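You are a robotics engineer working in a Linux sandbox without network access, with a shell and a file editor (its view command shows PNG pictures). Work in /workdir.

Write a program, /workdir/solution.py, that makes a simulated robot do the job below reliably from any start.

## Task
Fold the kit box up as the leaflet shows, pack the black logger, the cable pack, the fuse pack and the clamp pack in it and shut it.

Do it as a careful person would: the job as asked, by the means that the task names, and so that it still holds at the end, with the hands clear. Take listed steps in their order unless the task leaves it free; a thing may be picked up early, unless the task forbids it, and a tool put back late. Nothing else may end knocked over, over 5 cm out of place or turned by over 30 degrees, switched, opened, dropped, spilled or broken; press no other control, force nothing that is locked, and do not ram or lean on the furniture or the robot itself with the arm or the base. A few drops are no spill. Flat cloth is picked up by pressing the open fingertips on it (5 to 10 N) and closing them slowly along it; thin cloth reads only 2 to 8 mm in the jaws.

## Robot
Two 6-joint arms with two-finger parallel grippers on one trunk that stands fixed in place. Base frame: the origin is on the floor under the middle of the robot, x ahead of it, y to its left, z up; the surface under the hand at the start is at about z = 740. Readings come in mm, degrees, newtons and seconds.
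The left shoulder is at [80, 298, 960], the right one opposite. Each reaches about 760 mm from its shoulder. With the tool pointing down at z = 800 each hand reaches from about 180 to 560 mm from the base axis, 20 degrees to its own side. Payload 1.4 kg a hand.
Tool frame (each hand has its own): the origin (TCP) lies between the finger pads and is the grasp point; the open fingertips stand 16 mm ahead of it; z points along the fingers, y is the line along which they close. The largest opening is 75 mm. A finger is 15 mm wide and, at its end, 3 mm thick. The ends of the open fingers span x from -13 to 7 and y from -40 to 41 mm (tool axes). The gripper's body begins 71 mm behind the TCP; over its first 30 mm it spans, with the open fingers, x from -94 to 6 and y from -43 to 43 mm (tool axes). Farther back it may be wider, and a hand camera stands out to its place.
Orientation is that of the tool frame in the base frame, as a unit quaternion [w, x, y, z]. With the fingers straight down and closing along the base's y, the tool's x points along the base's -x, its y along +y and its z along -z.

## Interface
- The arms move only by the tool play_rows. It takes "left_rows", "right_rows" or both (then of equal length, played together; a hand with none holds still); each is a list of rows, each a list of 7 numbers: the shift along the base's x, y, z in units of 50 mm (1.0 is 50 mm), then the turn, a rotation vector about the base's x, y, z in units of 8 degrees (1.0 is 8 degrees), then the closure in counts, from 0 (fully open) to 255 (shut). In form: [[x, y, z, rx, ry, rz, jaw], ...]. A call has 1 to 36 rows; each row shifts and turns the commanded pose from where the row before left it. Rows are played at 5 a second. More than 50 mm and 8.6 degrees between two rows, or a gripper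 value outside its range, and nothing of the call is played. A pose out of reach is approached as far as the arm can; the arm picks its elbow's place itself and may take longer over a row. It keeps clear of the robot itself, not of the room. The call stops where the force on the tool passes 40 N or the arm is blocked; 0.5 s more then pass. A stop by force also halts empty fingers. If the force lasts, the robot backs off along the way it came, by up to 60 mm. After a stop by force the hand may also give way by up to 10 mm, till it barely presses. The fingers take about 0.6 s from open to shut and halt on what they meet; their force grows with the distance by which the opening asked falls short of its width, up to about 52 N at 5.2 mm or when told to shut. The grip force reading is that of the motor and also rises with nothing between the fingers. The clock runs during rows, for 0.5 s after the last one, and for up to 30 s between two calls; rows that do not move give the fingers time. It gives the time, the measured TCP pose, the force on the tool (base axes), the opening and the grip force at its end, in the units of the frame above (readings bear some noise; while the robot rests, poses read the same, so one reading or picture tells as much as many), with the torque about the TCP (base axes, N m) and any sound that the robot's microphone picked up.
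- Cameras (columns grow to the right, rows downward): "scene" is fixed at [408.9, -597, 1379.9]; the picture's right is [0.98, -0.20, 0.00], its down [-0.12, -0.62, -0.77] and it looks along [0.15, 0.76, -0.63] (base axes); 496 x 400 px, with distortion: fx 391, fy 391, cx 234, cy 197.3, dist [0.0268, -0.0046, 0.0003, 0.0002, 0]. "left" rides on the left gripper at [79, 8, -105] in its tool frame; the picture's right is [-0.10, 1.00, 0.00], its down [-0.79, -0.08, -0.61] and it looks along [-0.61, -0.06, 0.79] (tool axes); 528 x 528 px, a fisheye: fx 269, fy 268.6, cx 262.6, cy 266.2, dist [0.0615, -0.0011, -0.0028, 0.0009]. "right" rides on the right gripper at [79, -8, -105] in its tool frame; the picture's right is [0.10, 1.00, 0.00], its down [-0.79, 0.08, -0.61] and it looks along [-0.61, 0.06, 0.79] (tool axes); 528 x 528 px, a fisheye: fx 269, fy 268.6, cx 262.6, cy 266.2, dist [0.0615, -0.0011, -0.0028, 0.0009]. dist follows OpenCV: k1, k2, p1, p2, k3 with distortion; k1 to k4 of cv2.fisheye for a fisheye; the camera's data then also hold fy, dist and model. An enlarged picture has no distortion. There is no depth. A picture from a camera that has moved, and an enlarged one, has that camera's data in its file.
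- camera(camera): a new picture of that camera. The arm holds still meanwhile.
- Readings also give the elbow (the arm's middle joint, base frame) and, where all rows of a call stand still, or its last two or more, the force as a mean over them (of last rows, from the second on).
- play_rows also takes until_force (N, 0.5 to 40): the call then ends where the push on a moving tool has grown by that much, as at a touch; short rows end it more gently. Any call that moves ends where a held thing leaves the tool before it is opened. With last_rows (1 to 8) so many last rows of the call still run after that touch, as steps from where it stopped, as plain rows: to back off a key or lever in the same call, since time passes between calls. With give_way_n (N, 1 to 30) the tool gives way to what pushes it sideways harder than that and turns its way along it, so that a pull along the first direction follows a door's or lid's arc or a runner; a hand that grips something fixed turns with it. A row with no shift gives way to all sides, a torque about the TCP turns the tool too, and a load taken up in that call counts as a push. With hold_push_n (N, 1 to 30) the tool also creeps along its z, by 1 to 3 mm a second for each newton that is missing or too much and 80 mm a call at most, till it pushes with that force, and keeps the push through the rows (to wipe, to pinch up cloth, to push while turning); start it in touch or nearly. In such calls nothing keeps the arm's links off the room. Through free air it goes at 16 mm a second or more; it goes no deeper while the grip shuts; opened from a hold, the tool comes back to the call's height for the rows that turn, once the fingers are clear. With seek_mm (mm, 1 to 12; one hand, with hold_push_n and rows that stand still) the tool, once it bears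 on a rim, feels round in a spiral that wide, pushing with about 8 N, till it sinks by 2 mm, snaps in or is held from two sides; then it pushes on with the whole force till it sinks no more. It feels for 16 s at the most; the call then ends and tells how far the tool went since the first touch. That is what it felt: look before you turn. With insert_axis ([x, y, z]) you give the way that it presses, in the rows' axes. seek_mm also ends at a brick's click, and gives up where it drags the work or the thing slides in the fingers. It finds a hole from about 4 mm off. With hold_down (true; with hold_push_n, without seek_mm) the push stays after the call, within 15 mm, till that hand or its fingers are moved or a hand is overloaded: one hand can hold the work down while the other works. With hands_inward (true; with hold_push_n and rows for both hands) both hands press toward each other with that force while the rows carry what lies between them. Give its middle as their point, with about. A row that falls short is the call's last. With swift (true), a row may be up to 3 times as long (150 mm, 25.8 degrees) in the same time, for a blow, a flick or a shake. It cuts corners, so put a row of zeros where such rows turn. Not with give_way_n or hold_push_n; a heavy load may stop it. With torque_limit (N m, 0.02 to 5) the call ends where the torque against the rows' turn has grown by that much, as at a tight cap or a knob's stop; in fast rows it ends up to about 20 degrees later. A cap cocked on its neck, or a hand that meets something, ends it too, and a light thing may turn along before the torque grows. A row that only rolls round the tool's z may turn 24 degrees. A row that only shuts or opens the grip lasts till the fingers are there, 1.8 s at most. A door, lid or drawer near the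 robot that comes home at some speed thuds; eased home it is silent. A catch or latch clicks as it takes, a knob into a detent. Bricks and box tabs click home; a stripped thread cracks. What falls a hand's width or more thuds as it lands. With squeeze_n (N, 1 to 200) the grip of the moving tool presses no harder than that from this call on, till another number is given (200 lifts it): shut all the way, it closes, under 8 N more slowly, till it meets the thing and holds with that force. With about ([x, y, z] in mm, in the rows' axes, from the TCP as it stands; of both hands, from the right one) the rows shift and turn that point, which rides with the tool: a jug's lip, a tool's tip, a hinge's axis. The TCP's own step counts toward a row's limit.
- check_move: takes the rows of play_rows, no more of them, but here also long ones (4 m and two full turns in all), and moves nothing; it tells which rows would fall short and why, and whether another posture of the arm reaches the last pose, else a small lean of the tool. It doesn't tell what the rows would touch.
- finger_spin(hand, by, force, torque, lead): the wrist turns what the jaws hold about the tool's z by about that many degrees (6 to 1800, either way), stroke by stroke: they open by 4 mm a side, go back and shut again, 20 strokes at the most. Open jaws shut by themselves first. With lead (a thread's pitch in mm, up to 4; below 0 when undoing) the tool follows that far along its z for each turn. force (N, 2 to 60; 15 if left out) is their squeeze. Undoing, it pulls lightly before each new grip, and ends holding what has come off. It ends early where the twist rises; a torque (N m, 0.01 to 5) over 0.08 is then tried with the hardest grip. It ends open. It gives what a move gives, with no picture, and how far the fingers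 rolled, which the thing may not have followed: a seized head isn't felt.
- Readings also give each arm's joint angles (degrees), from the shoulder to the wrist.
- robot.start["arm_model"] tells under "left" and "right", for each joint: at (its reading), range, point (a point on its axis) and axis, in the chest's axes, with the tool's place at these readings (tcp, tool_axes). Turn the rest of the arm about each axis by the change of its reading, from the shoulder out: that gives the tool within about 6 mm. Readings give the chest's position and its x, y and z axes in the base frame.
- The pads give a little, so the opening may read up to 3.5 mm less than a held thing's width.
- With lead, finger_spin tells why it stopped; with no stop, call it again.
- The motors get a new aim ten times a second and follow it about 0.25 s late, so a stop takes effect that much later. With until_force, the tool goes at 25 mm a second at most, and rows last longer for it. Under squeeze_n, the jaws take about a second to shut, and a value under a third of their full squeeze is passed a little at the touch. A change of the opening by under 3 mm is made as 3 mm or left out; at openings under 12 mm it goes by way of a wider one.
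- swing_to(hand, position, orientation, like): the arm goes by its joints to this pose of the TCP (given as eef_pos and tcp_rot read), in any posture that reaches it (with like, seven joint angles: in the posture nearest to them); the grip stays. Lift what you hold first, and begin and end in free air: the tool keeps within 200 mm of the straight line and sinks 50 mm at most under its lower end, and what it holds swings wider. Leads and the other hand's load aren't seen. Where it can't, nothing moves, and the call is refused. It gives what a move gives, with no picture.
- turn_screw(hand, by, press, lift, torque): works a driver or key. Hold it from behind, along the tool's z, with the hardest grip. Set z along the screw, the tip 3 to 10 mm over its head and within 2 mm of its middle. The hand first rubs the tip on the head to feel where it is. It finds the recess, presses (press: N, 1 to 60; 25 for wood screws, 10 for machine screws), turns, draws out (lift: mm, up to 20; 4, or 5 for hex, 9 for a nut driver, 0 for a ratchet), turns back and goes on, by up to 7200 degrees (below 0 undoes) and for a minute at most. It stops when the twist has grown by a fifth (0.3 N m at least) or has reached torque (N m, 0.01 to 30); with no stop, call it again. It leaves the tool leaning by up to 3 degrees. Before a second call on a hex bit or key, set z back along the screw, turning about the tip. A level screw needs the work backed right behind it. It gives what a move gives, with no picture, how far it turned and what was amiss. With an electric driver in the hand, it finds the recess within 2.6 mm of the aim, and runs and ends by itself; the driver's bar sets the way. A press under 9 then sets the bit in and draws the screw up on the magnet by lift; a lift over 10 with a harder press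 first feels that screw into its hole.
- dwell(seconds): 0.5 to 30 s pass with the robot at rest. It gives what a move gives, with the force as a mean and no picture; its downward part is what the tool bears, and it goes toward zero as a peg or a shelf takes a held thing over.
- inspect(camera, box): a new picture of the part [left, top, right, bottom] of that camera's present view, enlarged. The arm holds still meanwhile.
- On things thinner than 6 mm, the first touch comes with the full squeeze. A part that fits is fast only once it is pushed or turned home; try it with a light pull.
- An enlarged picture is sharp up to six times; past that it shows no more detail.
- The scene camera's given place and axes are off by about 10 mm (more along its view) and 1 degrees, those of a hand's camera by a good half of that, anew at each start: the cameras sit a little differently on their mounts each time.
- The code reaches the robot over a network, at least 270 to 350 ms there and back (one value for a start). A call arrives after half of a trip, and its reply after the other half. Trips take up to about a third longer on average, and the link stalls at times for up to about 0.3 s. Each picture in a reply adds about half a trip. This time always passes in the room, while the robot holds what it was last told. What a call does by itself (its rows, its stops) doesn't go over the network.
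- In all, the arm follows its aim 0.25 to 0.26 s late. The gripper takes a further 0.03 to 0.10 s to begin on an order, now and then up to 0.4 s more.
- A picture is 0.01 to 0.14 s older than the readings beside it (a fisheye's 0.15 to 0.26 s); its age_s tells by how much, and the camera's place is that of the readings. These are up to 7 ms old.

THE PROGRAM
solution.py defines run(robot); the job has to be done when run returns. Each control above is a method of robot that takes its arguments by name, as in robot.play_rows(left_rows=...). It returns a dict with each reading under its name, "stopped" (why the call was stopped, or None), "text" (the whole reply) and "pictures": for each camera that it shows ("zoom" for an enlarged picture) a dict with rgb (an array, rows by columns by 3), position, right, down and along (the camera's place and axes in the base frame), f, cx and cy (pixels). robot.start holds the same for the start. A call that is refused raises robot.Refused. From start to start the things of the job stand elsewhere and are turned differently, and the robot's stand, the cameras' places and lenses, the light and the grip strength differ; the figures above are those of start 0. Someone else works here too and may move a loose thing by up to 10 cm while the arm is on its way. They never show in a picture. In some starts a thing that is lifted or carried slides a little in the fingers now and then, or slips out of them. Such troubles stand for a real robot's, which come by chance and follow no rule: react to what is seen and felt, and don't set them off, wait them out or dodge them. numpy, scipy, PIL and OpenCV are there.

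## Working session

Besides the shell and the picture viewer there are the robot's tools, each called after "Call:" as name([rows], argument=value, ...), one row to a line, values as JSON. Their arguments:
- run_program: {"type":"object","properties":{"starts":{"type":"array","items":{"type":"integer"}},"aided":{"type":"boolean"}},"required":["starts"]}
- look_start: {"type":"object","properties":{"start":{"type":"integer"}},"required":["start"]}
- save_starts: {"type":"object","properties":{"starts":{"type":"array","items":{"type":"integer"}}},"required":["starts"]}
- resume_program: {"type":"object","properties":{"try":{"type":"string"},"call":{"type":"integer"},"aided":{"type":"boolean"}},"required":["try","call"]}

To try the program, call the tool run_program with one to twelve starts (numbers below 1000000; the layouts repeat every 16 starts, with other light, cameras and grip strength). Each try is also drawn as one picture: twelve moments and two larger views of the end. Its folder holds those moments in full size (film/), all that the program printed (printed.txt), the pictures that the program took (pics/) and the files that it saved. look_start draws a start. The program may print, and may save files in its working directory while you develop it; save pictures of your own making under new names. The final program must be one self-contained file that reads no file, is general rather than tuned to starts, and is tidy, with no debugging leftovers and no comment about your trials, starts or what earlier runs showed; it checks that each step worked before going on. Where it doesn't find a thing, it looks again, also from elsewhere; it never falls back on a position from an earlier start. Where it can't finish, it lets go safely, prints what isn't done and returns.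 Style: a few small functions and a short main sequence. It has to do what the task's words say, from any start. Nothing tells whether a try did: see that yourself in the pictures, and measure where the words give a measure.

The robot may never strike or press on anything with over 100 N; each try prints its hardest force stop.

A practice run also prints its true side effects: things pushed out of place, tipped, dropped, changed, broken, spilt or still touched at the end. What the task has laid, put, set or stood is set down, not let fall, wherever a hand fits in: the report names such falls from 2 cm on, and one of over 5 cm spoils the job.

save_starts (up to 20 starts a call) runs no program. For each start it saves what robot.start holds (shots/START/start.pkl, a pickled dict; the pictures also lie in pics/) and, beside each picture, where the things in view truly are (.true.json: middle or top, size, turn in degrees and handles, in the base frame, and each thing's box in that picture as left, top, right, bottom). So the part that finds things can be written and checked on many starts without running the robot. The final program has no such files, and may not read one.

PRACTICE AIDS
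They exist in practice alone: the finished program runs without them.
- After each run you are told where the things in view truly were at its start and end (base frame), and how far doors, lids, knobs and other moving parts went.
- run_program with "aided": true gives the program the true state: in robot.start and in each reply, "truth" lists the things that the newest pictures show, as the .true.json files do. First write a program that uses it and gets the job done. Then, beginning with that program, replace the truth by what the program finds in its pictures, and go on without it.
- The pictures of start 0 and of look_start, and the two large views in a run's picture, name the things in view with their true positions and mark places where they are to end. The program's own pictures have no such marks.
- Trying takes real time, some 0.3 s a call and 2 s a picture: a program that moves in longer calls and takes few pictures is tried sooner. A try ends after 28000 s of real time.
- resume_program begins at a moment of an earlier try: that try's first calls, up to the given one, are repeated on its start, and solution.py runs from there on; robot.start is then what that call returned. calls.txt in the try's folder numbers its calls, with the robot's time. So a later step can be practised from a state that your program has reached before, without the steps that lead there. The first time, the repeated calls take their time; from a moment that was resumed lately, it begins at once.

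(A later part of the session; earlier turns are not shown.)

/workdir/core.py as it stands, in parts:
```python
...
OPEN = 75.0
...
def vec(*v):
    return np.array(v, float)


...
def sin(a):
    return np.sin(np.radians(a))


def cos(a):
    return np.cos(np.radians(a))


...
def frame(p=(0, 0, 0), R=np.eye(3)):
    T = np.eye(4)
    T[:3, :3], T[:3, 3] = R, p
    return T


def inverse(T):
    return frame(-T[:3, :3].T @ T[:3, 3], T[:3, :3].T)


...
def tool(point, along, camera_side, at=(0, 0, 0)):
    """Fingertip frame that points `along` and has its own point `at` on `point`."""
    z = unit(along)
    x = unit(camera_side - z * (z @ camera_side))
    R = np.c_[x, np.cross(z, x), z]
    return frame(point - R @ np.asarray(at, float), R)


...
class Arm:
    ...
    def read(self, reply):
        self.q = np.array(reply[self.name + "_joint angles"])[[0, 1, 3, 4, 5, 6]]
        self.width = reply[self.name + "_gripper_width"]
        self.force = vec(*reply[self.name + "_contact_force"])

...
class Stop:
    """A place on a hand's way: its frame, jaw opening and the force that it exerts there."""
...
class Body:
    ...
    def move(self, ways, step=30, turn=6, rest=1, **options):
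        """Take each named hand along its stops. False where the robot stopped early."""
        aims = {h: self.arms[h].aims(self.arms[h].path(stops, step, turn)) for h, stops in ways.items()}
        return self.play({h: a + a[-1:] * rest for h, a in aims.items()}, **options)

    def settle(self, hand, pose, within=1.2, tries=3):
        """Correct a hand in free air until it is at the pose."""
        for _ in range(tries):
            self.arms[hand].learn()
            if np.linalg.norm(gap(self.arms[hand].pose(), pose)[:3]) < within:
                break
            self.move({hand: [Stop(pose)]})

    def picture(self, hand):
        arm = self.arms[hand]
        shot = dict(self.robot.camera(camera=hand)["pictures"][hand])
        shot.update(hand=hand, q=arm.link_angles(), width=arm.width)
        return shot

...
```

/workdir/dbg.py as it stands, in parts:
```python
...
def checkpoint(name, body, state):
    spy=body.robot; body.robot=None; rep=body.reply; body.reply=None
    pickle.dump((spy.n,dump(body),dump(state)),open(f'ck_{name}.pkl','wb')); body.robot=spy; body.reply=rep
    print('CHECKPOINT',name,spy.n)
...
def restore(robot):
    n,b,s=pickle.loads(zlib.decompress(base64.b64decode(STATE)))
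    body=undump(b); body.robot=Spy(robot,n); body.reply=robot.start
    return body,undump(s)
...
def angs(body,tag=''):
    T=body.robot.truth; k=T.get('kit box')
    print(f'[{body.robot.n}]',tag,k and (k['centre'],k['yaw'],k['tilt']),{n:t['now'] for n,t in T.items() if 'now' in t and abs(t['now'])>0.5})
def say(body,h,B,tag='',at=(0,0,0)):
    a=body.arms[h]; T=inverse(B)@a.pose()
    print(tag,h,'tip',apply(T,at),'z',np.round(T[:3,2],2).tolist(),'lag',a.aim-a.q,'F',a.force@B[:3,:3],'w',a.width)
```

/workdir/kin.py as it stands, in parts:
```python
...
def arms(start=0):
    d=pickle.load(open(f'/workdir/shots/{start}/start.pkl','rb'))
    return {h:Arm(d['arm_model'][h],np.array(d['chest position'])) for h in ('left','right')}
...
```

```bash
cd /workdir; ls; wc -l *.py
```

```text
a1.py
a2.py
a3.py
a4.py
a5.py
a6.py
a7.py
a8.py
cal.pkl
core.py
dbg.py
e1.py
e2.py
e3.py
e4.py
e5.py
kin.py
lib0.py
mk.py
mont.py
off.py
pics
runs
shots
solution.py
start0
v
vis0.py
   31 a1.py
   19 a2.py
   19 a3.py
   34 a4.py
   15 a5.py
   25 a6.py
   19 a7.py
    6 a8.py
  464 core.py
   46 dbg.py
   14 e1.py
   23 e2.py
   22 e3.py
   16 e4.py
   21 e5.py
   47 kin.py
   94 lib0.py
   10 mk.py
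   12 mont.py
    8 off.py
  534 solution.py
   52 vis0.py
 1531 total
```

```bash
cd /workdir; cat core.py
```

```text
import cv2
import numpy as np
from scipy.ndimage import map_coordinates

TABLE = 740.0
HANDS = ("left", "right")
X, Y, Z = np.eye(3)
DOWN = np.diag([-1.0, 1.0, -1.0])
TIP = 16.0
OPEN = 75.0


class Trouble(Exception):
    """A step could not be done."""


# ---------------------------------------------------------------- geometry

def vec(*v):
    return np.array(v, float)


def unit(v):
    return np.asarray(v, float) / np.linalg.norm(v)


def sin(a):
    return np.sin(np.radians(a))


def cos(a):
    return np.cos(np.radians(a))


def rot(v):
    """Rotation matrix of a rotation vector in degrees."""
    return cv2.Rodrigues(np.radians(np.asarray(v, float)))[0]


def rotvec(R):
    return np.degrees(cv2.Rodrigues(np.ascontiguousarray(R))[0].ravel())


def frame(p=(0, 0, 0), R=np.eye(3)):
    T = np.eye(4)
    T[:3, :3], T[:3, 3] = R, p
    return T


def inverse(T):
    return frame(-T[:3, :3].T @ T[:3, 3], T[:3, :3].T)


def apply(T, P):
    return np.asarray(P, float) @ T[:3, :3].T + T[:3, 3]


def turn_about(point, v):
    R = rot(v)
    return frame(point - R @ point, R)


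def nudge(x):
    return frame(x[:3], rot(x[3:6]))


def gap(A, B):
    """Shift and turn that take frame A to frame B."""
    return np.r_[B[:3, 3] - A[:3, 3], rotvec(B[:3, :3] @ A[:3, :3].T)]


def blend(A, B, t):
    d = gap(A, B) * t
    return frame(A[:3, 3] + d[:3], rot(d[3:]) @ A[:3, :3])


def tool(point, along, camera_side, at=(0, 0, 0)):
    """Fingertip frame that points `along` and has its own point `at` on `point`."""
    z = unit(along)
    x = unit(camera_side - z * (z @ camera_side))
    R = np.c_[x, np.cross(z, x), z]
    return frame(point - R @ np.asarray(at, float), R)


def minimise(misses, x):
    """Least squares that gives little weight to misses of more than a few units."""
    for scale in (100, 10, 3):
        r = misses(x)
        J = np.stack([misses(x + 0.02 * e) - r for e in np.eye(len(x))], 1) / 0.02
        step = np.zeros(len(x))
        for _ in range(5):
            w = 1 / (1 + ((r + J @ step) / scale) ** 2)
            step = -np.linalg.solve(J.T @ (J * w[:, None]), J.T @ (w * r))
        x = x + step
    return x


# ---------------------------------------------------------------- arms

class Arm:
    """Kinematics of one arm. All its frames have their origin between the fingertips."""

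    SLIP = vec(0.3, 1.55, 1.0, 1.05, 1.1, 0.95)
    STIFF = np.radians(vec(88, 88, 88, 16, 16, 16))
    PLAY = 0.11

    def __init__(self, name, start):
        model, chest = start["arm_model"][name], vec(*start["chest position"])
        used = [0, 1, 3, 4, 5, 6]
        self.name = name
        self.home = np.array(model["at"])[used]
        self.limits = np.array(model["range"])[used] + [2.5, -2.5]
        self.points = np.array(model["point"])[used] + chest
        self.axes = np.array([unit(model["axis"][j]) for j in used])
        axes = np.array(model["tool_axes"])
        self.rest = tool(chest + model["tcp"], axes[2], axes[0], (0, 0, -TIP))
        self.offsets = np.zeros(6)
        self.slip = self.SLIP.copy()
        self.bias = np.zeros(6)
        self.read(start)
        self.aim = self.q.copy()
        self.jaw = self.width
        self.mount = inverse(self.forward(self.q)) @ camera_frame(start["pictures"][name])

    def read(self, reply):
        self.q = np.array(reply[self.name + "_joint angles"])[[0, 1, 3, 4, 5, 6]]
        self.width = reply[self.name + "_gripper_width"]
        self.force = vec(*reply[self.name + "_contact_force"])

    def chain(self, q):
        T, points, axes = np.eye(4), [], []
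        for point, axis, angle in zip(self.points, self.axes, q - self.home):
            points.append(apply(T, point))
            axes.append(T[:3, :3] @ axis)
            T = T @ turn_about(point, axis * angle)
        return T @ self.rest, np.array(points), np.array(axes)

    def forward(self, q):
        return self.chain(q)[0]

    def jacobian(self, q):
        T, points, axes = self.chain(q)
        return T, np.vstack([np.radians(np.cross(axes, T[:3, 3] - points)).T, axes.T])

    def link_angles(self):
        """Joint angles of the links: the readings less the play in the gears."""
        return self.q - self.PLAY * np.clip((self.aim - self.q) / self.SLIP, -1, 1)

    def pose(self):
        return self.forward(self.link_angles() + self.offsets)

    def solve(self, T, q):
        """Joint readings near q that put the fingertips at T, and the miss in mm."""
        weight = vec(1, 1, 1, 2, 2, 2)
        for _ in range(40):
            now, J = self.jacobian(q + self.offsets)
            miss, J = gap(now, T) * weight, J * weight[:, None]
            stuck = np.zeros(6, bool)
            for _ in range(2):
                K = J * ~stuck
                step = np.linalg.solve(K.T @ K + 0.02 * np.eye(6), K.T @ miss)
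                stuck = ((q <= self.limits[:, 0]) & (step < 0)) | ((q >= self.limits[:, 1]) & (step > 0))
                if not stuck.any():
                    break
            q = np.clip(q + step * min(1, 15 / max(abs(step).max(), 1e-9)), *self.limits.T)
            if abs(step).max() < 0.02:
                break
        return q, np.linalg.norm(gap(self.forward(q + self.offsets), T) * weight)

    def posture(self, T):
        """Joint readings for T, found from the usual elbow-up posture."""
        d = T[:3, 3] - self.points[0]
        swing = np.degrees(np.arctan2(d[1], d[0])) * self.axes[0, 2]
        return self.solve(T, vec(swing, 35, 85, 55, 90, 0))

    def path(self, stops, step, turn):
        """Joint readings, jaw opening and push for each row along the stops."""
        q, T, jaw, push = self.q, self.forward(self.q + self.offsets), self.jaw, np.zeros(3)
        rows = []
        for stop in stops:
            d = gap(T, stop.pose)
            n = max(1, int(np.ceil(max(np.linalg.norm(d[:3]) / step, np.linalg.norm(d[3:]) / turn))))
            q0, q1 = q, self.posture(stop.pose)[0] if stop.free else None
            jaw0, jaw = jaw, jaw if stop.jaw is None else stop.jaw
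            if stop.free:
                n = max(n, int(abs(q1 - q0).max() / 7) + 1)
            for t in np.arange(1, n + 1) / n:
                q = q0 + t * (q1 - q0) if stop.free else self.solve(blend(T, stop.pose, t), q)[0]
                rows.append((q, jaw0 + t * (jaw - jaw0), push + t * (stop.push - push)))
            T, push = stop.pose, stop.push
        return rows

    def aims(self, path):
        """Joint commands that lead the wanted angles by the joints' friction and load."""
        at, way, out = self.q.copy(), np.clip((self.aim - self.q - self.bias) / self.slip, -1, 1), []
        for q, jaw, push in path:
            moving = abs(q - at) > 0.1
            way = np.where(moving, np.sign(q - at), way * 0.7)
            at = np.where(moving, q, at)
            torque = np.degrees(self.jacobian(q)[1][:3].T @ push) / 1000
            lead = np.where(moving, way, np.where(abs(torque) > 0.02, np.tanh(torque / self.STIFF), way))
            out.append((q + self.bias + lead * self.slip + torque / self.STIFF, jaw))
        self.way = np.where(moving, way, 0)
        return out

    def learn(self):
        """Adapt the friction figures to where the joints came to rest in free air."""
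        miss = np.clip(self.aim - self.q - self.bias - self.way * self.slip, -0.6, 0.6) * abs(self.way)
        self.bias = self.bias + 0.2 * miss
        self.slip = np.maximum(self.slip + 0.2 * miss * self.way, 0.3 * self.SLIP)

    def rows(self, aims):
        """Rows for play_rows, split where one would be too long."""
        tcp, out = frame((0, 0, -TIP)), []
        for q, jaw in aims:
            d = gap(self.forward(self.aim) @ tcp, self.forward(q) @ tcp)
            n = int(max(np.linalg.norm(d[:3]) / 49, np.linalg.norm(d[3:]) / 8.4)) + 1
            counts = float(np.clip(255 * (1 - jaw / OPEN), 0, 255))
            out.append([[*map(float, d / n / [50, 50, 50, 8, 8, 8]), counts]] * n)
            self.aim, self.jaw = q, jaw
        return out


class Stop:
    """A place on a hand's way: its frame, jaw opening and the force that it exerts there."""

    def __init__(self, pose, jaw=None, push=(0, 0, 0), free=False):
        self.pose, self.jaw, self.push, self.free = pose, jaw, np.asarray(push, float), free


class Body:
    """Both arms and the calls that move them."""

    def __init__(self, robot):
        self.robot = robot
        self.arms = {h: Arm(h, robot.start) for h in HANDS}
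        self.reply = robot.start

    def play(self, aims, **options):
        count = max(len(a) for a in aims.values())
        groups = {h: self.arms[h].rows(a + a[-1:] * (count - len(a))) for h, a in aims.items()}
        rows = {h: [] for h in aims}
        for i in range(count):
            n = max(len(g[i]) for g in groups.values())
            for h, g in groups.items():
                rows[h] += [[v * len(g[i]) / n for v in g[i][0][:6]] + g[i][0][6:]] * n
        total = len(next(iter(rows.values())))
        for i in range(0, total, 36):
            self.reply = self.robot.play_rows(**{h + "_rows": r[i:i + 36] for h, r in rows.items()}, **options)
            for arm in self.arms.values():
                arm.read(self.reply)
            if self.reply["stopped"]:
                print("STOP", self.reply["stopped"])
                for h in aims:
                    self.arms[h].aim = self.arms[h].q.copy()
                return False
        return True

    def move(self, ways, step=30, turn=6, rest=1, **options):
        """Take each named hand along its stops. False where the robot stopped early."""
        aims = {h: self.arms[h].aims(self.arms[h].path(stops, step, turn)) for h, stops in ways.items()}
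        return self.play({h: a + a[-1:] * rest for h, a in aims.items()}, **options)

    def settle(self, hand, pose, within=1.2, tries=3):
        """Correct a hand in free air until it is at the pose."""
        for _ in range(tries):
            self.arms[hand].learn()
            if np.linalg.norm(gap(self.arms[hand].pose(), pose)[:3]) < within:
                break
            self.move({hand: [Stop(pose)]})

    def picture(self, hand):
        arm = self.arms[hand]
        shot = dict(self.robot.camera(camera=hand)["pictures"][hand])
        shot.update(hand=hand, q=arm.link_angles(), width=arm.width)
        return shot

    def eye(self, shot):
        """Where the hand camera stood for this picture."""
        arm = self.arms[shot["hand"]]
        return arm.forward(shot["q"] + arm.offsets) @ arm.mount


# ---------------------------------------------------------------- pictures

def camera_frame(shot):
    return tool(vec(*shot["position"]), vec(*shot["along"]), vec(*shot["right"]))


def project(shot, P):
    """Pixels of points that are given in the camera's own frame."""
    r = np.hypot(P[..., 0], P[..., 1]) + 1e-9
    t = np.arctan2(r, P[..., 2])
    s = t * np.polyval(np.r_[np.array(shot["dist"])[::-1], 1], t * t) / r
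    return np.stack([shot["cx"] + shot["f"] * P[..., 0] * s, shot["cy"] + shot["fy"] * P[..., 1] * s], -1)


def sample(image, xy):
    return map_coordinates(image, [xy[..., 1], xy[..., 0]], order=1)


def balanced(shot):
    """The picture scaled so that the table reads white."""
    rgb = shot["rgb"].astype("f4")
    level = rgb.sum(2)
    bright = rgb[level >= np.percentile(level, 80)]
    tint = (bright[:, 0] - bright[:, 2]) / bright.sum(1)
    return rgb / np.median(bright[tint <= np.percentile(tint, 30)], 0)


HALF_OUTLINE = [
    (32, 189.9), (35, 193.2), (65, 193.2), (68, 189.9), (86.1, 189.9), (89.2, 137.2), (93.1, 137.2), (95, 143.9),
    (128.8, 143.9), (139, 123.7), (139, 84.3), (140.8, 84.3), (140.8, -84.3), (139.1, -84.3), (139.1, -120.6),
    (129.3, -140), (95.3, -140), (88.3, -142.3), (96, -144), (104, -149.7), (114.4, -162), (128.6, -186.9),
    (128.6, -277.5), (88.5, -293.3), (88.3, -300.7), (82.6, -301), (70.7, -341.2)]
OUTLINE = np.array(HALF_OUTLINE + [(-x, y) for x, y in HALF_OUTLINE[::-1]])


def outline_points():
    points, normals = [], []
    for a, b in zip(OUTLINE, np.roll(OUTLINE, -1, 0)):
        n = int(np.linalg.norm(b - a) / 6)
        for t in (np.arange(n) + 0.5) / n if n > 1 else []:
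            points.append([*(a + t * (b - a)), 3])
            normals.append(np.cross(Z, unit([*(b - a), 0])))
    return np.array(points), np.array(normals)


def fit_outline(shot, eye, reaches=(30, 18, 10, 5, 3)):
    """Refine the camera's frame over the flat blank. Gives it, and how surely it is known."""
    rgb = balanced(shot)
    brown, light = cv2.GaussianBlur(rgb[..., 0] - rgb[..., 2], (0, 0), 0.7), rgb.mean(2)
    points, normals = outline_points()
    for reach in np.repeat(reaches, 2):
        back = inverse(eye)
        P = apply(back, points)
        xy = project(shot, P)
        along = project(shot, apply(back, points + np.cross(normals, Z))) - xy
        out = along[:, ::-1] * [1, -1] / np.linalg.norm(along, axis=1)[:, None]
        out *= np.sign(((project(shot, apply(back, points + normals)) - xy) * out).sum(1))[:, None]
        s = np.arange(-reach - 4, reach + 4.1, 0.5)
        line = xy[:, None] + s[:, None] * out[:, None]
        profile = sample(brown, line)
        drop = (profile[:, 6:-10] - profile[:, 10:-6]) * (sample(light, line)[:, 16:] > 0.45)
        i, k = np.arange(len(xy)), drop[:, 1:-1].argmax(1) + 1
        a, b, c = drop[i, k - 1], drop[i, k], drop[i, k + 1]
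        found = s[8:-8][k] + 0.25 * np.clip((a - c) / (a - 2 * b + c - 1e-9), -1, 1)
        seen = (b > 0.08) & (np.hypot(*(xy - [shot["cx"], shot["cy"]]).T) < 285)
        J = np.stack([((project(shot, apply(nudge(-0.01 * e), P)) - xy) * out).sum(1) for e in np.eye(6)], 1) * 100
        x = np.zeros(6)
        for _ in range(6):
            w = seen / (1 + ((found - J @ x) * 6 / reach) ** 2) ** 2
            x = np.linalg.solve(J.T @ (J * w[:, None]) + np.diag([0.02] * 3 + [0.2] * 3), J.T @ (w * found))
        eye = eye @ nudge(x)
    good = seen & (abs(found - J @ x) < 1)
    return eye, int(good.sum()), np.linalg.inv(J[good].T @ J[good] / 0.4 ** 2 + 1e-4 * np.eye(6))


def top_view(shot, eye, xs, ys, height=0):
    """The picture laid out on a level plane (rows along x, columns along y), and where it is valid."""
    P = np.stack([*np.meshgrid(xs, ys, indexing="ij"), np.full((len(xs), len(ys)), TABLE + height)], -1)
    xy = project(shot, apply(inverse(eye), P)).astype("f4")
    inside = (np.hypot(*np.moveaxis(xy - [shot["cx"], shot["cy"]], -1, 0)) < 290) & (xy.min(2) > 1) & (xy.max(2) < 526)
    return cv2.remap(balanced(shot), xy[..., 0], xy[..., 1], cv2.INTER_LINEAR), inside


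def find_blank(body, shots):
    """Rough frame of the flat blank, from its brown shape on the table."""
    cell = 5
    xs, ys = np.arange(0, 900, cell), np.arange(-600, 700, cell)
    votes = np.zeros((len(xs), len(ys)), "f4")
    for shot in shots:
        rgb, inside = top_view(shot, body.eye(shot), xs, ys)
        brown = (rgb[..., 0] - rgb[..., 2]) / (rgb.sum(2) + 1e-6) > 0.08
        votes += np.where(brown, 1, -1) * (inside & (rgb.mean(2) > 0.35))
    best = (-np.inf,)
    for yaw in range(-180, 180, 3):
        shape = np.zeros((151, 151), "f4")
        corners = OUTLINE @ rot(Z * yaw)[:2, :2].T / cell + 75
        cv2.fillPoly(shape, [np.round(corners[:, ::-1]).astype("i4")], 1)
        score = cv2.filter2D(votes, -1, shape, borderType=cv2.BORDER_CONSTANT)
        i, j = np.unravel_index(score.argmax(), score.shape)
        best = max(best, (score[i, j], xs[i], ys[j], yaw))
    return frame((best[1], best[2], TABLE), rot(Z * best[3])), best[0]


def fingertips(shots, mount):
    """Pixels of the two open fingertips, which stay dark in all of these pictures."""
    gray = np.max([balanced(s).mean(2) for s in shots], 0)
    found = []
    for x0, y0 in project(shots[0], apply(inverse(mount), FINGERTIPS)).astype(int) - 35:
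        part = gray[y0:y0 + 85, x0:x0 + 70]
        level = (np.percentile(part[-12:], 10) + np.median(part[:30])) / 2
        dark = cv2.resize(part, None, fx=4, fy=4, interpolation=cv2.INTER_CUBIC) < level
        labels = cv2.connectedComponents(dark.astype("u1"))[1]
        rows, columns = np.nonzero(labels == np.bincount(labels[-1][labels[-1] > 0]).argmax())
        found.append([x0 + (columns[rows < rows.min() + 8].mean() + 0.5) / 4 - 0.5, y0 + rows.min() / 4 - 0.5])
    return np.array(found)


FINGERTIPS = np.array([[6.5, -39, 0], [6.5, 39, 0]])


def calibrate(body, shots, blank):
    """Fit joint offsets, camera mounts and the blank's place to pictures of the blank."""
    arms = [body.arms[h] for h in HANDS]
    tips = [fingertips([s for s in shots if s["hand"] == a.name], a.mount) for a in arms]
    lens = [next(s for s in shots if s["hand"] == a.name) for a in arms]
    views = [s for s in shots if s["count"] > 60]
    floor = np.diag([1.0] * 3 + [0.2 ** 2] * 3)
    whiten = [np.linalg.cholesky(np.linalg.inv(s["spread"] + floor)).T for s in views]
    prior = np.r_[np.tile([1, 2, 2, 3, 3, 3, 6, 6, 6, 0.6, 0.6, 0.6], 2), 1e3, 1e3, 1, 1e3]

    def place(x):
        return blank @ nudge(np.r_[x[24:27], 0, 0, x[27]])

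    def misses(x):
        mounts = [a.mount @ nudge(x[12 * i + 6:]) for i, a in enumerate(arms)]
        out = [x / prior]
        for i in (0, 1):
            out.append((project(lens[i], apply(inverse(mounts[i]), FINGERTIPS)) - tips[i]).ravel() / 0.4)
        for shot, W in zip(views, whiten):
            i = HANDS.index(shot["hand"])
            eye = arms[i].forward(shot["q"] + x[12 * i:12 * i + 6]) @ mounts[i]
            out.append(W @ gap(np.eye(4), inverse(place(x) @ shot["seen"]) @ eye))
        return np.concatenate(out)

    x = minimise(misses, np.zeros(28))
    left_over = misses(x)
    for i, arm in enumerate(arms):
        arm.offsets, arm.mount = x[12 * i:12 * i + 6], arm.mount @ nudge(x[12 * i + 6:])
    return place(x), left_over


def side_of(hand):
    return 1 if hand == "left" else -1


def parked(hand):
    return tool(vec(290, 270 * side_of(hand), 950), -Z, -X)


def survey(body):
    """Look at the flat blank from several sides and calibrate both arms on it."""
    shots = [dict(body.robot.start["pictures"][h], hand=h, q=body.arms[h].q) for h in HANDS]
    blank = find_blank(body, shots)[0]
    views = [(330, 130, 130, 0, 0, 75), (400, 20, 110, 25, 15, 20), (480, 100, 130, 30, -20, -50),
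             (460, 200, 100, 5, 20, 40), (330, 210, 150, -10, -20, -70), (360, 60, 90, 15, -25, -20)]
    body.move({h: [Stop(parked(h), OPEN)] for h in HANDS})
    for hand in HANDS:
        s = side_of(hand)
        for x, y, height, forward, sideways, roll in views:
            place = vec(x, y * s, TABLE + height)
            d = place - body.arms[hand].points[0]
            R = rot(Z * np.degrees(np.arctan2(d[1], d[0]))) @ rot((sideways * s, -forward, 0)) @ rot(Z * roll * s) @ DOWN
            body.move({hand: [Stop(frame(place, R), free=True)]}, step=45, turn=8, rest=2)
            body.arms[hand].learn()
            shots.append(body.picture(hand))
        body.move({hand: [Stop(parked(hand), free=True)]}, step=45, turn=8)
    for shot in shots:
        shot["seen"], shot["count"], shot["spread"] = fit_outline(shot, inverse(blank) @ body.eye(shot))
    blank, left_over = calibrate(body, shots, blank)
    print([s["count"] for s in shots], left_over[28:36], left_over[36:].reshape(-1, 6).std(0), [a.offsets for a in body.arms.values()])
    return blank
```

```bash
cd /workdir; cat dbg.py mk.py off.py mont.py e5.py
```

```text
import pickle, base64, zlib, traceback
np.set_printoptions(precision=1, suppress=True, linewidth=220)
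class Spy:
    def __init__(s, robot, n=0):
        s.robot=robot; s.start=robot.start; s.Refused=robot.Refused; s.n=n; s.truth={}; s.log=[]; s.note(robot.start)
    def note(s,r):
        for t in r.get('truth',[]) or []: s.truth[t['name'].replace('kit box ','')]=t
    def __getattr__(s,k):
        f=getattr(s.robot,k)
        def g(**kw):
            s.n+=1; r=f(**kw); s.note(r)
            snd=[l for l in r['text'].split('\n') if 'sound' in l or 'hear' in l or 'click' in l]
            if snd: print('SOUND',s.n,snd,[k for k in r if 'sound' in k])
            return r
        return g
def checkpoint(name, body, state):
    spy=body.robot; body.robot=None; rep=body.reply; body.reply=None
    pickle.dump((spy.n,dump(body),dump(state)),open(f'ck_{name}.pkl','wb')); body.robot=spy; body.reply=rep
    print('CHECKPOINT',name,spy.n)
def dump(o):
    if isinstance(o,dict): return {k:dump(v) for k,v in o.items()}
    if type(o).__name__ in ('Body','Arm','Box'): return ('OBJ',type(o).__name__,dump(o.__dict__))
    return o
def undump(o):
    if isinstance(o,dict): return {k:undump(v) for k,v in o.items()}
    if isinstance(o,tuple) and len(o)==3 and isinstance(o[0],str) and o[0]=='OBJ':
        c=globals()[o[1]]; x=c.__new__(c); x.__dict__.update(undump(o[2])); return x
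    return o
def restore(robot):
    n,b,s=pickle.loads(zlib.decompress(base64.b64decode(STATE)))
    body=undump(b); body.robot=Spy(robot,n); body.reply=robot.start
    return body,undump(s)
def peek(body,P,tag='',half=62):
    """scene zoom + true angles"""
    spy=body.robot
    sc=SCENE; d=np.array(P)-sc['position']; z=d@sc['along']; u=[sc['cx']+sc['f']*(d@sc['right'])/z,sc['cy']+sc['f']*(d@sc['down'])/z]
    h=half*sc['f']/z/0.4; u=[np.clip(u[0],h,495-h),np.clip(u[1],h*.8,399-h*.8)]
    spy.inspect(camera='scene',box=[int(u[0]-h),int(u[1]-h*.8),int(u[0]+h),int(u[1]+h*.8)])
    angs(body,tag)
def angs(body,tag=''):
    T=body.robot.truth; k=T.get('kit box')
    print(f'[{body.robot.n}]',tag,k and (k['centre'],k['yaw'],k['tilt']),{n:t['now'] for n,t in T.items() if 'now' in t and abs(t['now'])>0.5})
def say(body,h,B,tag='',at=(0,0,0)):
    a=body.arms[h]; T=inverse(B)@a.pose()
    print(tag,h,'tip',apply(T,at),'z',np.round(T[:3,2],2).tolist(),'lag',a.aim-a.q,'F',a.force@B[:3,:3],'w',a.width)
import sys,base64,zlib,pickle,re,os
parts=os.environ.get('PARTS','core.py dbg.py').split()
s=''.join(open(p).read() for p in parts)+open(sys.argv[1]).read()
st=int(sys.argv[2]); sc=pickle.load(open(f'shots/{st%16}/start.pkl','rb'))['pictures']['scene']
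s+='\nSCENE={'+','.join(f'"{k}":np.array({sc[k].tolist() if hasattr(sc[k],"tolist") else sc[k]})' for k in ('position','right','down','along','f','cx','cy'))+'}\n'
if len(sys.argv)>3:
    raw=open(sys.argv[3],'rb').read(); s+='STATE="'+base64.b64encode(zlib.compress(raw)).decode()+'"\n'
    print('resume',os.path.dirname(sys.argv[3]),'call',pickle.loads(raw)[0])
else: s+='STATE=None\n'
open('solution.py','w').write(s)
import sys,glob,json
from PIL import Image
import os
exec(''.join(open(p).read() for p in os.environ.get('PARTS','core.py dbg.py').split()))
def load_ck(p):
    n,b,s=pickle.load(open(p,'rb')); return undump(b),undump(s)
def load_pic(p):
    s=json.load(open(p[:-4]+'.json')); s['rgb']=np.array(Image.open(p).convert('RGB')); return s
import sys
from PIL import Image
def mont(files,out,cols=3,scale=1.0):
    ims=[Image.open(f).convert('RGB') if isinstance(f,str) else Image.fromarray(f) for f in files]
    w=max(i.size[0] for i in ims);h=max(i.size[1] for i in ims)
    rows=(len(ims)+cols-1)//cols
    W=Image.new('RGB',(w*cols,h*rows))
    for i,m in enumerate(ims): W.paste(m,((i%cols)*w,(i//cols)*h))
    if scale!=1: W=W.resize((int(W.size[0]*scale),int(W.size[1]*scale)),Image.LANCZOS)
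    W.save(out)
if __name__=='__main__':
    mont(sys.argv[3:],'/workdir/v/a.png',int(sys.argv[1]),float(sys.argv[2]))
def run(robot):
    body,B=restore(robot); L,R=body.arms['left'],body.arms['right']; M=B[:3,:3]
    H=B@tool(vec(20,-60,3),vec(.1,.45,-1),-Y)
    body.move({'right':[Stop(frame(Z*60)@H,OPEN,free=True),Stop(frame(Z*8)@H)]})
    body.move({'right':[Stop(H),Stop(H,push=(0,0,-16))]},step=4,rest=2); say(body,'right',B,'hold')
    for lean,F in ((25,6),(45,6),(0,6)):
        at=(0,-37.5,0); z=vec(sin(lean),0,-cos(lean))
        if lean==0: at=(0,-37.5,0); z=vec(sin(6),0,-cos(6))
        P=lambda x,h: B@tool(vec(x,20,h),z,Y,at)
        print('y axis',(inverse(B)@P(0,0))[:3,1])
        if (inverse(B)@P(0,0))[0,1]<0: at=(0,37.5,0)
        body.move({'left':[Stop(P(-150,50),OPEN,free=True),Stop(P(-147,12))]}); body.settle('left',P(-147,12)); say(body,'left',B,'hover',at)
        body.move({'left':[Stop(P(-147,1.5)),Stop(P(-147,1.5),push=(0,0,-1))]},step=4); say(body,'left',B,'down',at)
        body.move({'left':[Stop(P(-141,1.5),push=(0,0,-.5))]+[Stop(P(-141,1.5),push=M@vec(F*t,0,-.5)) for t in (.3,.6,1)]},step=3); say(body,'left',B,'in',at)
        s=body.picture('left'); body.robot.inspect(camera='left',box=[120,170,300,350]); angs(body)
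        for h in (4,8,14,22):
            body.move({'left':[Stop(P(-141+h*h/100,h),push=M@vec(F,0,1))]},step=2); say(body,'left',B,h,at)
            body.robot.inspect(camera='left',box=[120,170,300,350]); angs(body)
        if body.robot.truth['right side']['now']>5: break
        body.move({'left':[Stop(P(-150,50))]})
    checkpoint('lift',body,B)
```

```bash
cd /workdir; ls start0/pics shots/0 shots/0/* runs; cat shots/0/pics/*scene*.true.json | python3 -c "
import json,sys
d=json.load(sys.stdin)
for t in (d if isinstance(d,list) else d['things']): print(json.dumps(t))
" | cut -c1-420
```

```text
shots/0/start.pkl

runs:
002_start6
003_start13
004_start11
005_start13
006_start1
006_start13
006_start8
007_start13
008_start13

shots/0:
pics
start.pkl

shots/0/pics:
000_left.json
000_left.png
000_left.true.json
000_right.json
000_right.png
000_right.true.json
000_scene.json
000_scene.png
000_scene.true.json

start0/pics:
000_left.json
000_left.png
000_right.json
000_right.png
000_scene.json
000_scene.png
{"name": "kit box", "centre": [523.0, 170.0, 741.0], "size": [183.0, 173.0, 3.0], "yaw": -173.0, "tilt": 0, "foot_top_z": [740.0, 743.0], "box": [187, 176, 274, 231]}
{"name": "black logger", "centre": [376.0, -225.0, 749.0], "size": [70.0, 40.0, 18.0], "yaw": -36.0, "tilt": 0, "foot_top_z": [740.0, 758.0], "box": [163, 330, 208, 367]}
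{"name": "kit box inside", "top": [524.0, 168.0, 743.0], "size": [156.0, 136.0], "yaw": -173.0}
{"name": "cable pack", "centre": [596.0, -217.0, 749.0], "size": [75.0, 45.0, 18.0], "yaw": 20.0, "tilt": 0, "foot_top_z": [740.0, 758.0], "box": [279, 303, 327, 345]}
{"name": "fuse pack", "centre": [368.0, 373.0, 748.0], "size": [50.0, 35.0, 17.0], "yaw": 26.0, "tilt": 0, "foot_top_z": [740.0, 757.0]}
{"name": "clamp pack", "centre": [637.0, 454.0, 749.0], "size": [60.0, 40.0, 18.0], "yaw": 5.0, "tilt": 0, "foot_top_z": [740.0, 758.0], "box": [237, 132, 259, 146]}
{"name": "kit box right lid wing", "centre": [444.0, -61.0, 741.0], "handles": [[431.0, -74.0, 741.0]], "moves": "turns", "axis": [-0.12, 0.99, 0.0], "pivot": [462.0, -56.0, 741.0], "now": 0.0, "shut_open": [90.0, 0.0], "box": [197, 246, 229, 299]}
{"name": "kit box right back ear", "centre": [421.0, 47.0, 741.0], "handles": [[428.0, 26.0, 741.0]], "moves": "turns", "axis": [-0.99, -0.12, 0.0], "pivot": [417.0, 74.0, 741.0], "now": 0.0, "shut_open": [90.0, 0.0], "box": [183, 230, 206, 250]}
{"name": "kit box right front ear", "centre": [395.0, 268.0, 741.0], "handles": [[397.0, 291.0, 741.0]], "moves": "turns", "axis": [0.99, 0.12, 0.0], "pivot": [398.0, 239.0, 741.0], "now": -0.0, "shut_open": [90.0, 0.0], "box": [170, 186, 186, 192]}
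{"name": "kit box lid", "centre": [549.0, -46.0, 741.0], "moves": "turns", "axis": [-0.99, -0.12, 0.0], "pivot": [539.0, 35.0, 741.0], "now": 0.0, "shut_open": [90.0, 0.0], "box": [210, 228, 310, 301]}
{"name": "kit box right side", "centre": [408.0, 157.0, 741.0], "moves": "turns", "axis": [-0.12, 0.99, 0.0], "pivot": [433.0, 160.0, 741.0], "now": 0.0, "shut_open": [90.0, 0.0], "box": [170, 189, 202, 235]}
{"name": "kit box lid flap", "centre": [560.0, -147.0, 741.0], "handles": [[562.0, -159.0, 741.0]], "moves": "turns", "axis": [-0.99, -0.12, 0.0], "pivot": [558.0, -127.0, 741.0], "now": 0.0, "shut_open": [90.0, 0.0], "box": [232, 280, 311, 317]}
{"name": "kit box back wall", "centre": [536.0, 60.0, 741.0], "moves": "turns", "axis": [-0.99, -0.12, 0.0], "pivot": [534.0, 84.0, 741.0], "now": -0.0, "shut_open": [90.0, 0.0], "box": [203, 215, 282, 245]}
{"name": "kit box wall top", "centre": [507.0, 308.0, 741.0], "moves": "turns", "axis": [0.99, 0.12, 0.0], "pivot": [508.0, 305.0, 741.0], "now": -0.0, "shut_open": [90.0, 0.0], "box": [192, 165, 244, 176]}
{"name": "kit box front wall", "centre": [511.0, 281.0, 741.0], "moves": "turns", "axis": [0.99, 0.12, 0.0], "pivot": [513.0, 256.0, 741.0], "now": -0.0, "shut_open": [90.0, 0.0], "box": [189, 166, 251, 188]}
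{"name": "kit box inner wall", "centre": [504.0, 336.0, 741.0], "handles": [[502.0, 352.0, 741.0]], "moves": "turns", "axis": [0.99, 0.12, 0.0], "pivot": [507.0, 312.0, 741.0], "now": -0.0, "shut_open": [90.0, 0.0], "box": [190, 157, 244, 176]}
```

View /workdir/start0/pics/000_scene.png

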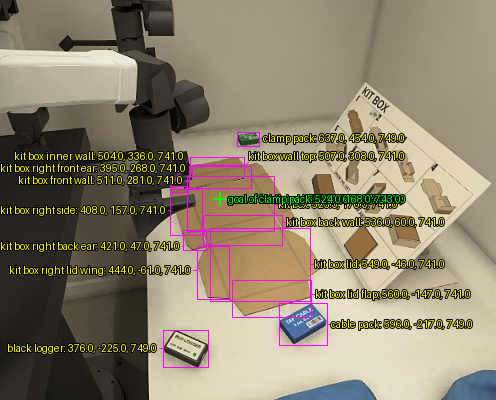

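```bash
cd /workdir; ls runs/008_start13 runs/008_start13/film; tail -25 runs/008_start13/calls.txt | cut -c1-260; python3 -c "
import pickle
s=pickle.load(open('shots/13/start.pkl','rb'))
print(s['text'][:1500])
print(s['arm_model'])
"
```

```text
runs/008_start13:
calls.txt
ck_lift.pkl
film
film.png
pics
printed.txt
solution.py

runs/008_start13/film:
00_0s.png
01_14s.png
02_24s.png
03_37s.png
04_51s.png
05_63s.png
06_82s.png
07_94s.png
08_107s.png
09_121s.png
10_147s.png
11_155s.png
56 102.8 s inspect
57 104.2 s play_rows
58 104.5 s inspect
59 106.7 s play_rows
60 107.0 s inspect
61 108.8 s play_rows
62 109.1 s inspect
63 110.7 s play_rows
64 113.1 s play_rows
65 114.2 s play_rows
66 115.6 s play_rows
67 117.0 s play_rows
68 121.2 s play_rows
69 126.3 s play_rows
70 126.6 s camera
71 127.1 s inspect
72 134.3 s play_rows
73 134.7 s inspect
74 140.7 s play_rows
75 141.0 s inspect
76 146.8 s play_rows
77 147.1 s inspect
78 152.9 s play_rows
79 153.2 s inspect
80 154.6 s play_rows
clock: 0.0
left_eef_pos: [290.2, 163.7, 985.1]
left_tcp_rot: [0.001, 0.004, 1.0, -0.013]
left_contact_force: [-0.3, -0.5, -0.6]
left_ft_torque: [-0.01, -0.03, -0.01]
left_gripper_width: 75.0
left_grip_force: 0.1
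left_joint angles: [25.8, 6.9, 0.0, 96.2, 76.3, 88.7, 25.4]
left_elbow: [106.0, 277.9, 1221.9]
right_eef_pos: [262.4, -62.5, 990.3]
right_tcp_rot: [-0.002, -0.009, 1.0, 0.01]
right_contact_force: [-0.1, 0.0, 0.1]
right_ft_torque: [0.01, -0.02, -0.02]
right_gripper_width: 75.0
right_grip_force: 0.1
right_joint angles: [43.5, 15.0, 0.0, 85.3, 79.1, 89.0, 42.4]
right_elbow: [124.1, -239.0, 1214.9]
chest position: [0.0, 0.1, 960.2]
chest axes: [[1.0, 0.0004, 0.0], [-0.0004, 1.0, 0.0], [0.0, 0.0, 1.0]]
{'left': {'at': [25.8, 6.85, 0.0, 96.19, 76.27, 88.69, 25.41], 'range': [[-148.0, 173.0], [-88.0, 118.0], [0.0, 0.0], [2.0, 175.0], [-88.0, 88.0], [2.0, 178.0], [-118.0, 118.0]], 'point': [[60.0, 300.0, -40.9], [78.0, 291.3, 0.0], [78.0, 291.3, 0.0], [106.4, 277.6, 262.1], [333.4, 167.8, 265.3], [369.8, 150.2, 191.8], [334.3, 166.5, 156.0]], 'axis': [[0.0, 0.0, -1.0], [0.4352, 0.9003, 0.0], [0.0, 0.0, 0.0], [0.4352, 0.9003, 0.0], [0.4352, 0.9003, 0.0], [0.9003, -0.4351, 0.012], [-0.0009, 0.0258, 0.9997]], 'slides': [False, False, False, False, False, False, False], 'tcp': [290.4, 163.5, 25.0], 'tool_axes': [[-1.0, 0.0069, -0.0011], [0.007, 0.9996, -0.0258], [0.0009, -0.0258, -0.9997]]}, 'right': {'at': [43.49, 14.95, 0.0, 85.33, 79.08, 88.98, 42.38], 'range': [[-148.0, 173.0], [-88.0, 118.0], [0.0, 0.0], [2.0, 175.0], [-88.0, 88.0], [2.0, 178.0], [-118.0, 118.0]], 'point': [[60.0, -300.0, -40.9], [74.5, -286.2, 0.0], [74.5, -286.2, 0.0], [123.9, -239.3, 255.1], [306.6, -66.1, 270.4], [335.8, -38.3, 196.8], [307.0, -64.8, 161.1]], 'axis': [[0.0, 0.0, 1.0], [-0.6882, 0.7255, 0.0], [0.0, 0.0, 0.0], [-0.6882, 0.7255, 0.0], [-0.6882, 0.7255, 0.0], [-0.7255, -0.6882, -0.0112], [-0.0041, 0.0207, -0.9998]], 'slides': [False, False, False, False, False, False, False], 'tcp': [262.5, -62.9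, 30.3], 'tool_axes': [[-0.9998, -0.0195, 0.0037], [-0.0194, 0.9996, 0.0207], [-0.0041, 0.0207, -0.9998]]}}
```

```bash
cd /workdir; python3 - <<'E'
s=open('dbg.py').read()
s=s.replace("""            snd=[l for l in r['text'].split('\\n') if 'sound' in l or 'hear' in l or 'click' in l]
            if snd: print('SOUND',s.n,snd,[k for k in r if 'sound' in k])
""","""            odd=[l[:260] for l in r['text'].split('\\n') if l.strip() and not l.startswith(('left_','right_','clock','chest')) and l[:22] not in s.told]
            s.told|={l[:22] for l in odd if not any(w in l for w in ('short','click','sound','stop','hear'))}
            if odd: print('TEXT',s.n,odd,[k for k in r if 'sound' in k])
""").replace("s.robot=robot; s.start","s.told=set(); s.robot=robot; s.start")
open('dbg.py','w').write(s)
E
cat > e6.py <<'E'
def run(robot):
    body,B=restore(robot); L,R=body.arms['left'],body.arms['right']; M=B[:3,:3]
    H=B@tool(vec(20,10,3),vec(0,-.7,-1),Y)
    body.move({'left':[Stop(frame(Z*60)@H,OPEN,free=True),Stop(frame(Z*8)@H)]})
    body.move({'left':[Stop(H),Stop(H,push=(0,0,-14))]},step=4,rest=2); say(body,'left',B,'hold')
    for lean,F in ((7,6),(12,8)):
        at=(0,-37.5,0); z=vec(sin(lean),0,-cos(lean))
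        P=lambda x,h: B@tool(vec(x,-10,h),z,-Y,at)
        if (inverse(B)@P(0,0))[0,1]<0: at=(0,37.5,0)
        body.move({'right':[Stop(P(-135,50),OPEN,free=True),Stop(P(-134,12))]}); body.settle('right',P(-134,12)); say(body,'right',B,'hover',at)
        body.move({'right':[Stop(P(-134,2.5)),Stop(P(-134,2.5),push=(0,0,-3))]},step=4); say(body,'right',B,'on card',at)
        body.move({'right':[Stop(P(-134,12)),Stop(P(-146,12))]}); body.settle('right',P(-146,12))
        body.move({'right':[Stop(P(-146,0)),Stop(P(-146,0),push=(0,0,-3))]},step=4); say(body,'right',B,'table',at)
        body.move({'right':[Stop(P(-141,0),push=(0,0,-1))]+[Stop(P(-141,0),push=M@vec(F*t,0,-1)) for t in (.3,.6,1)]},step=3); say(body,'right',B,'in',at)
        s=body.picture('right'); angs(body)
        for h in (4,10,18,28):
            body.move({'right':[Stop(P(-91.4-np.sqrt(49.5**2-h*h),h),push=M@vec(F,0,1))]},step=2); say(body,'right',B,h,at)
            body.picture('right'); angs(body)
        if body.robot.truth['right side']['now']>5: break
        body.move({'right':[Stop(P(-150,50))]})
    checkpoint('lift',body,B)
E
python3 mk.py e6.py 13 runs/007_start13/ck_cal.pkl
```

```text
resume runs/007_start13 call 27
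```

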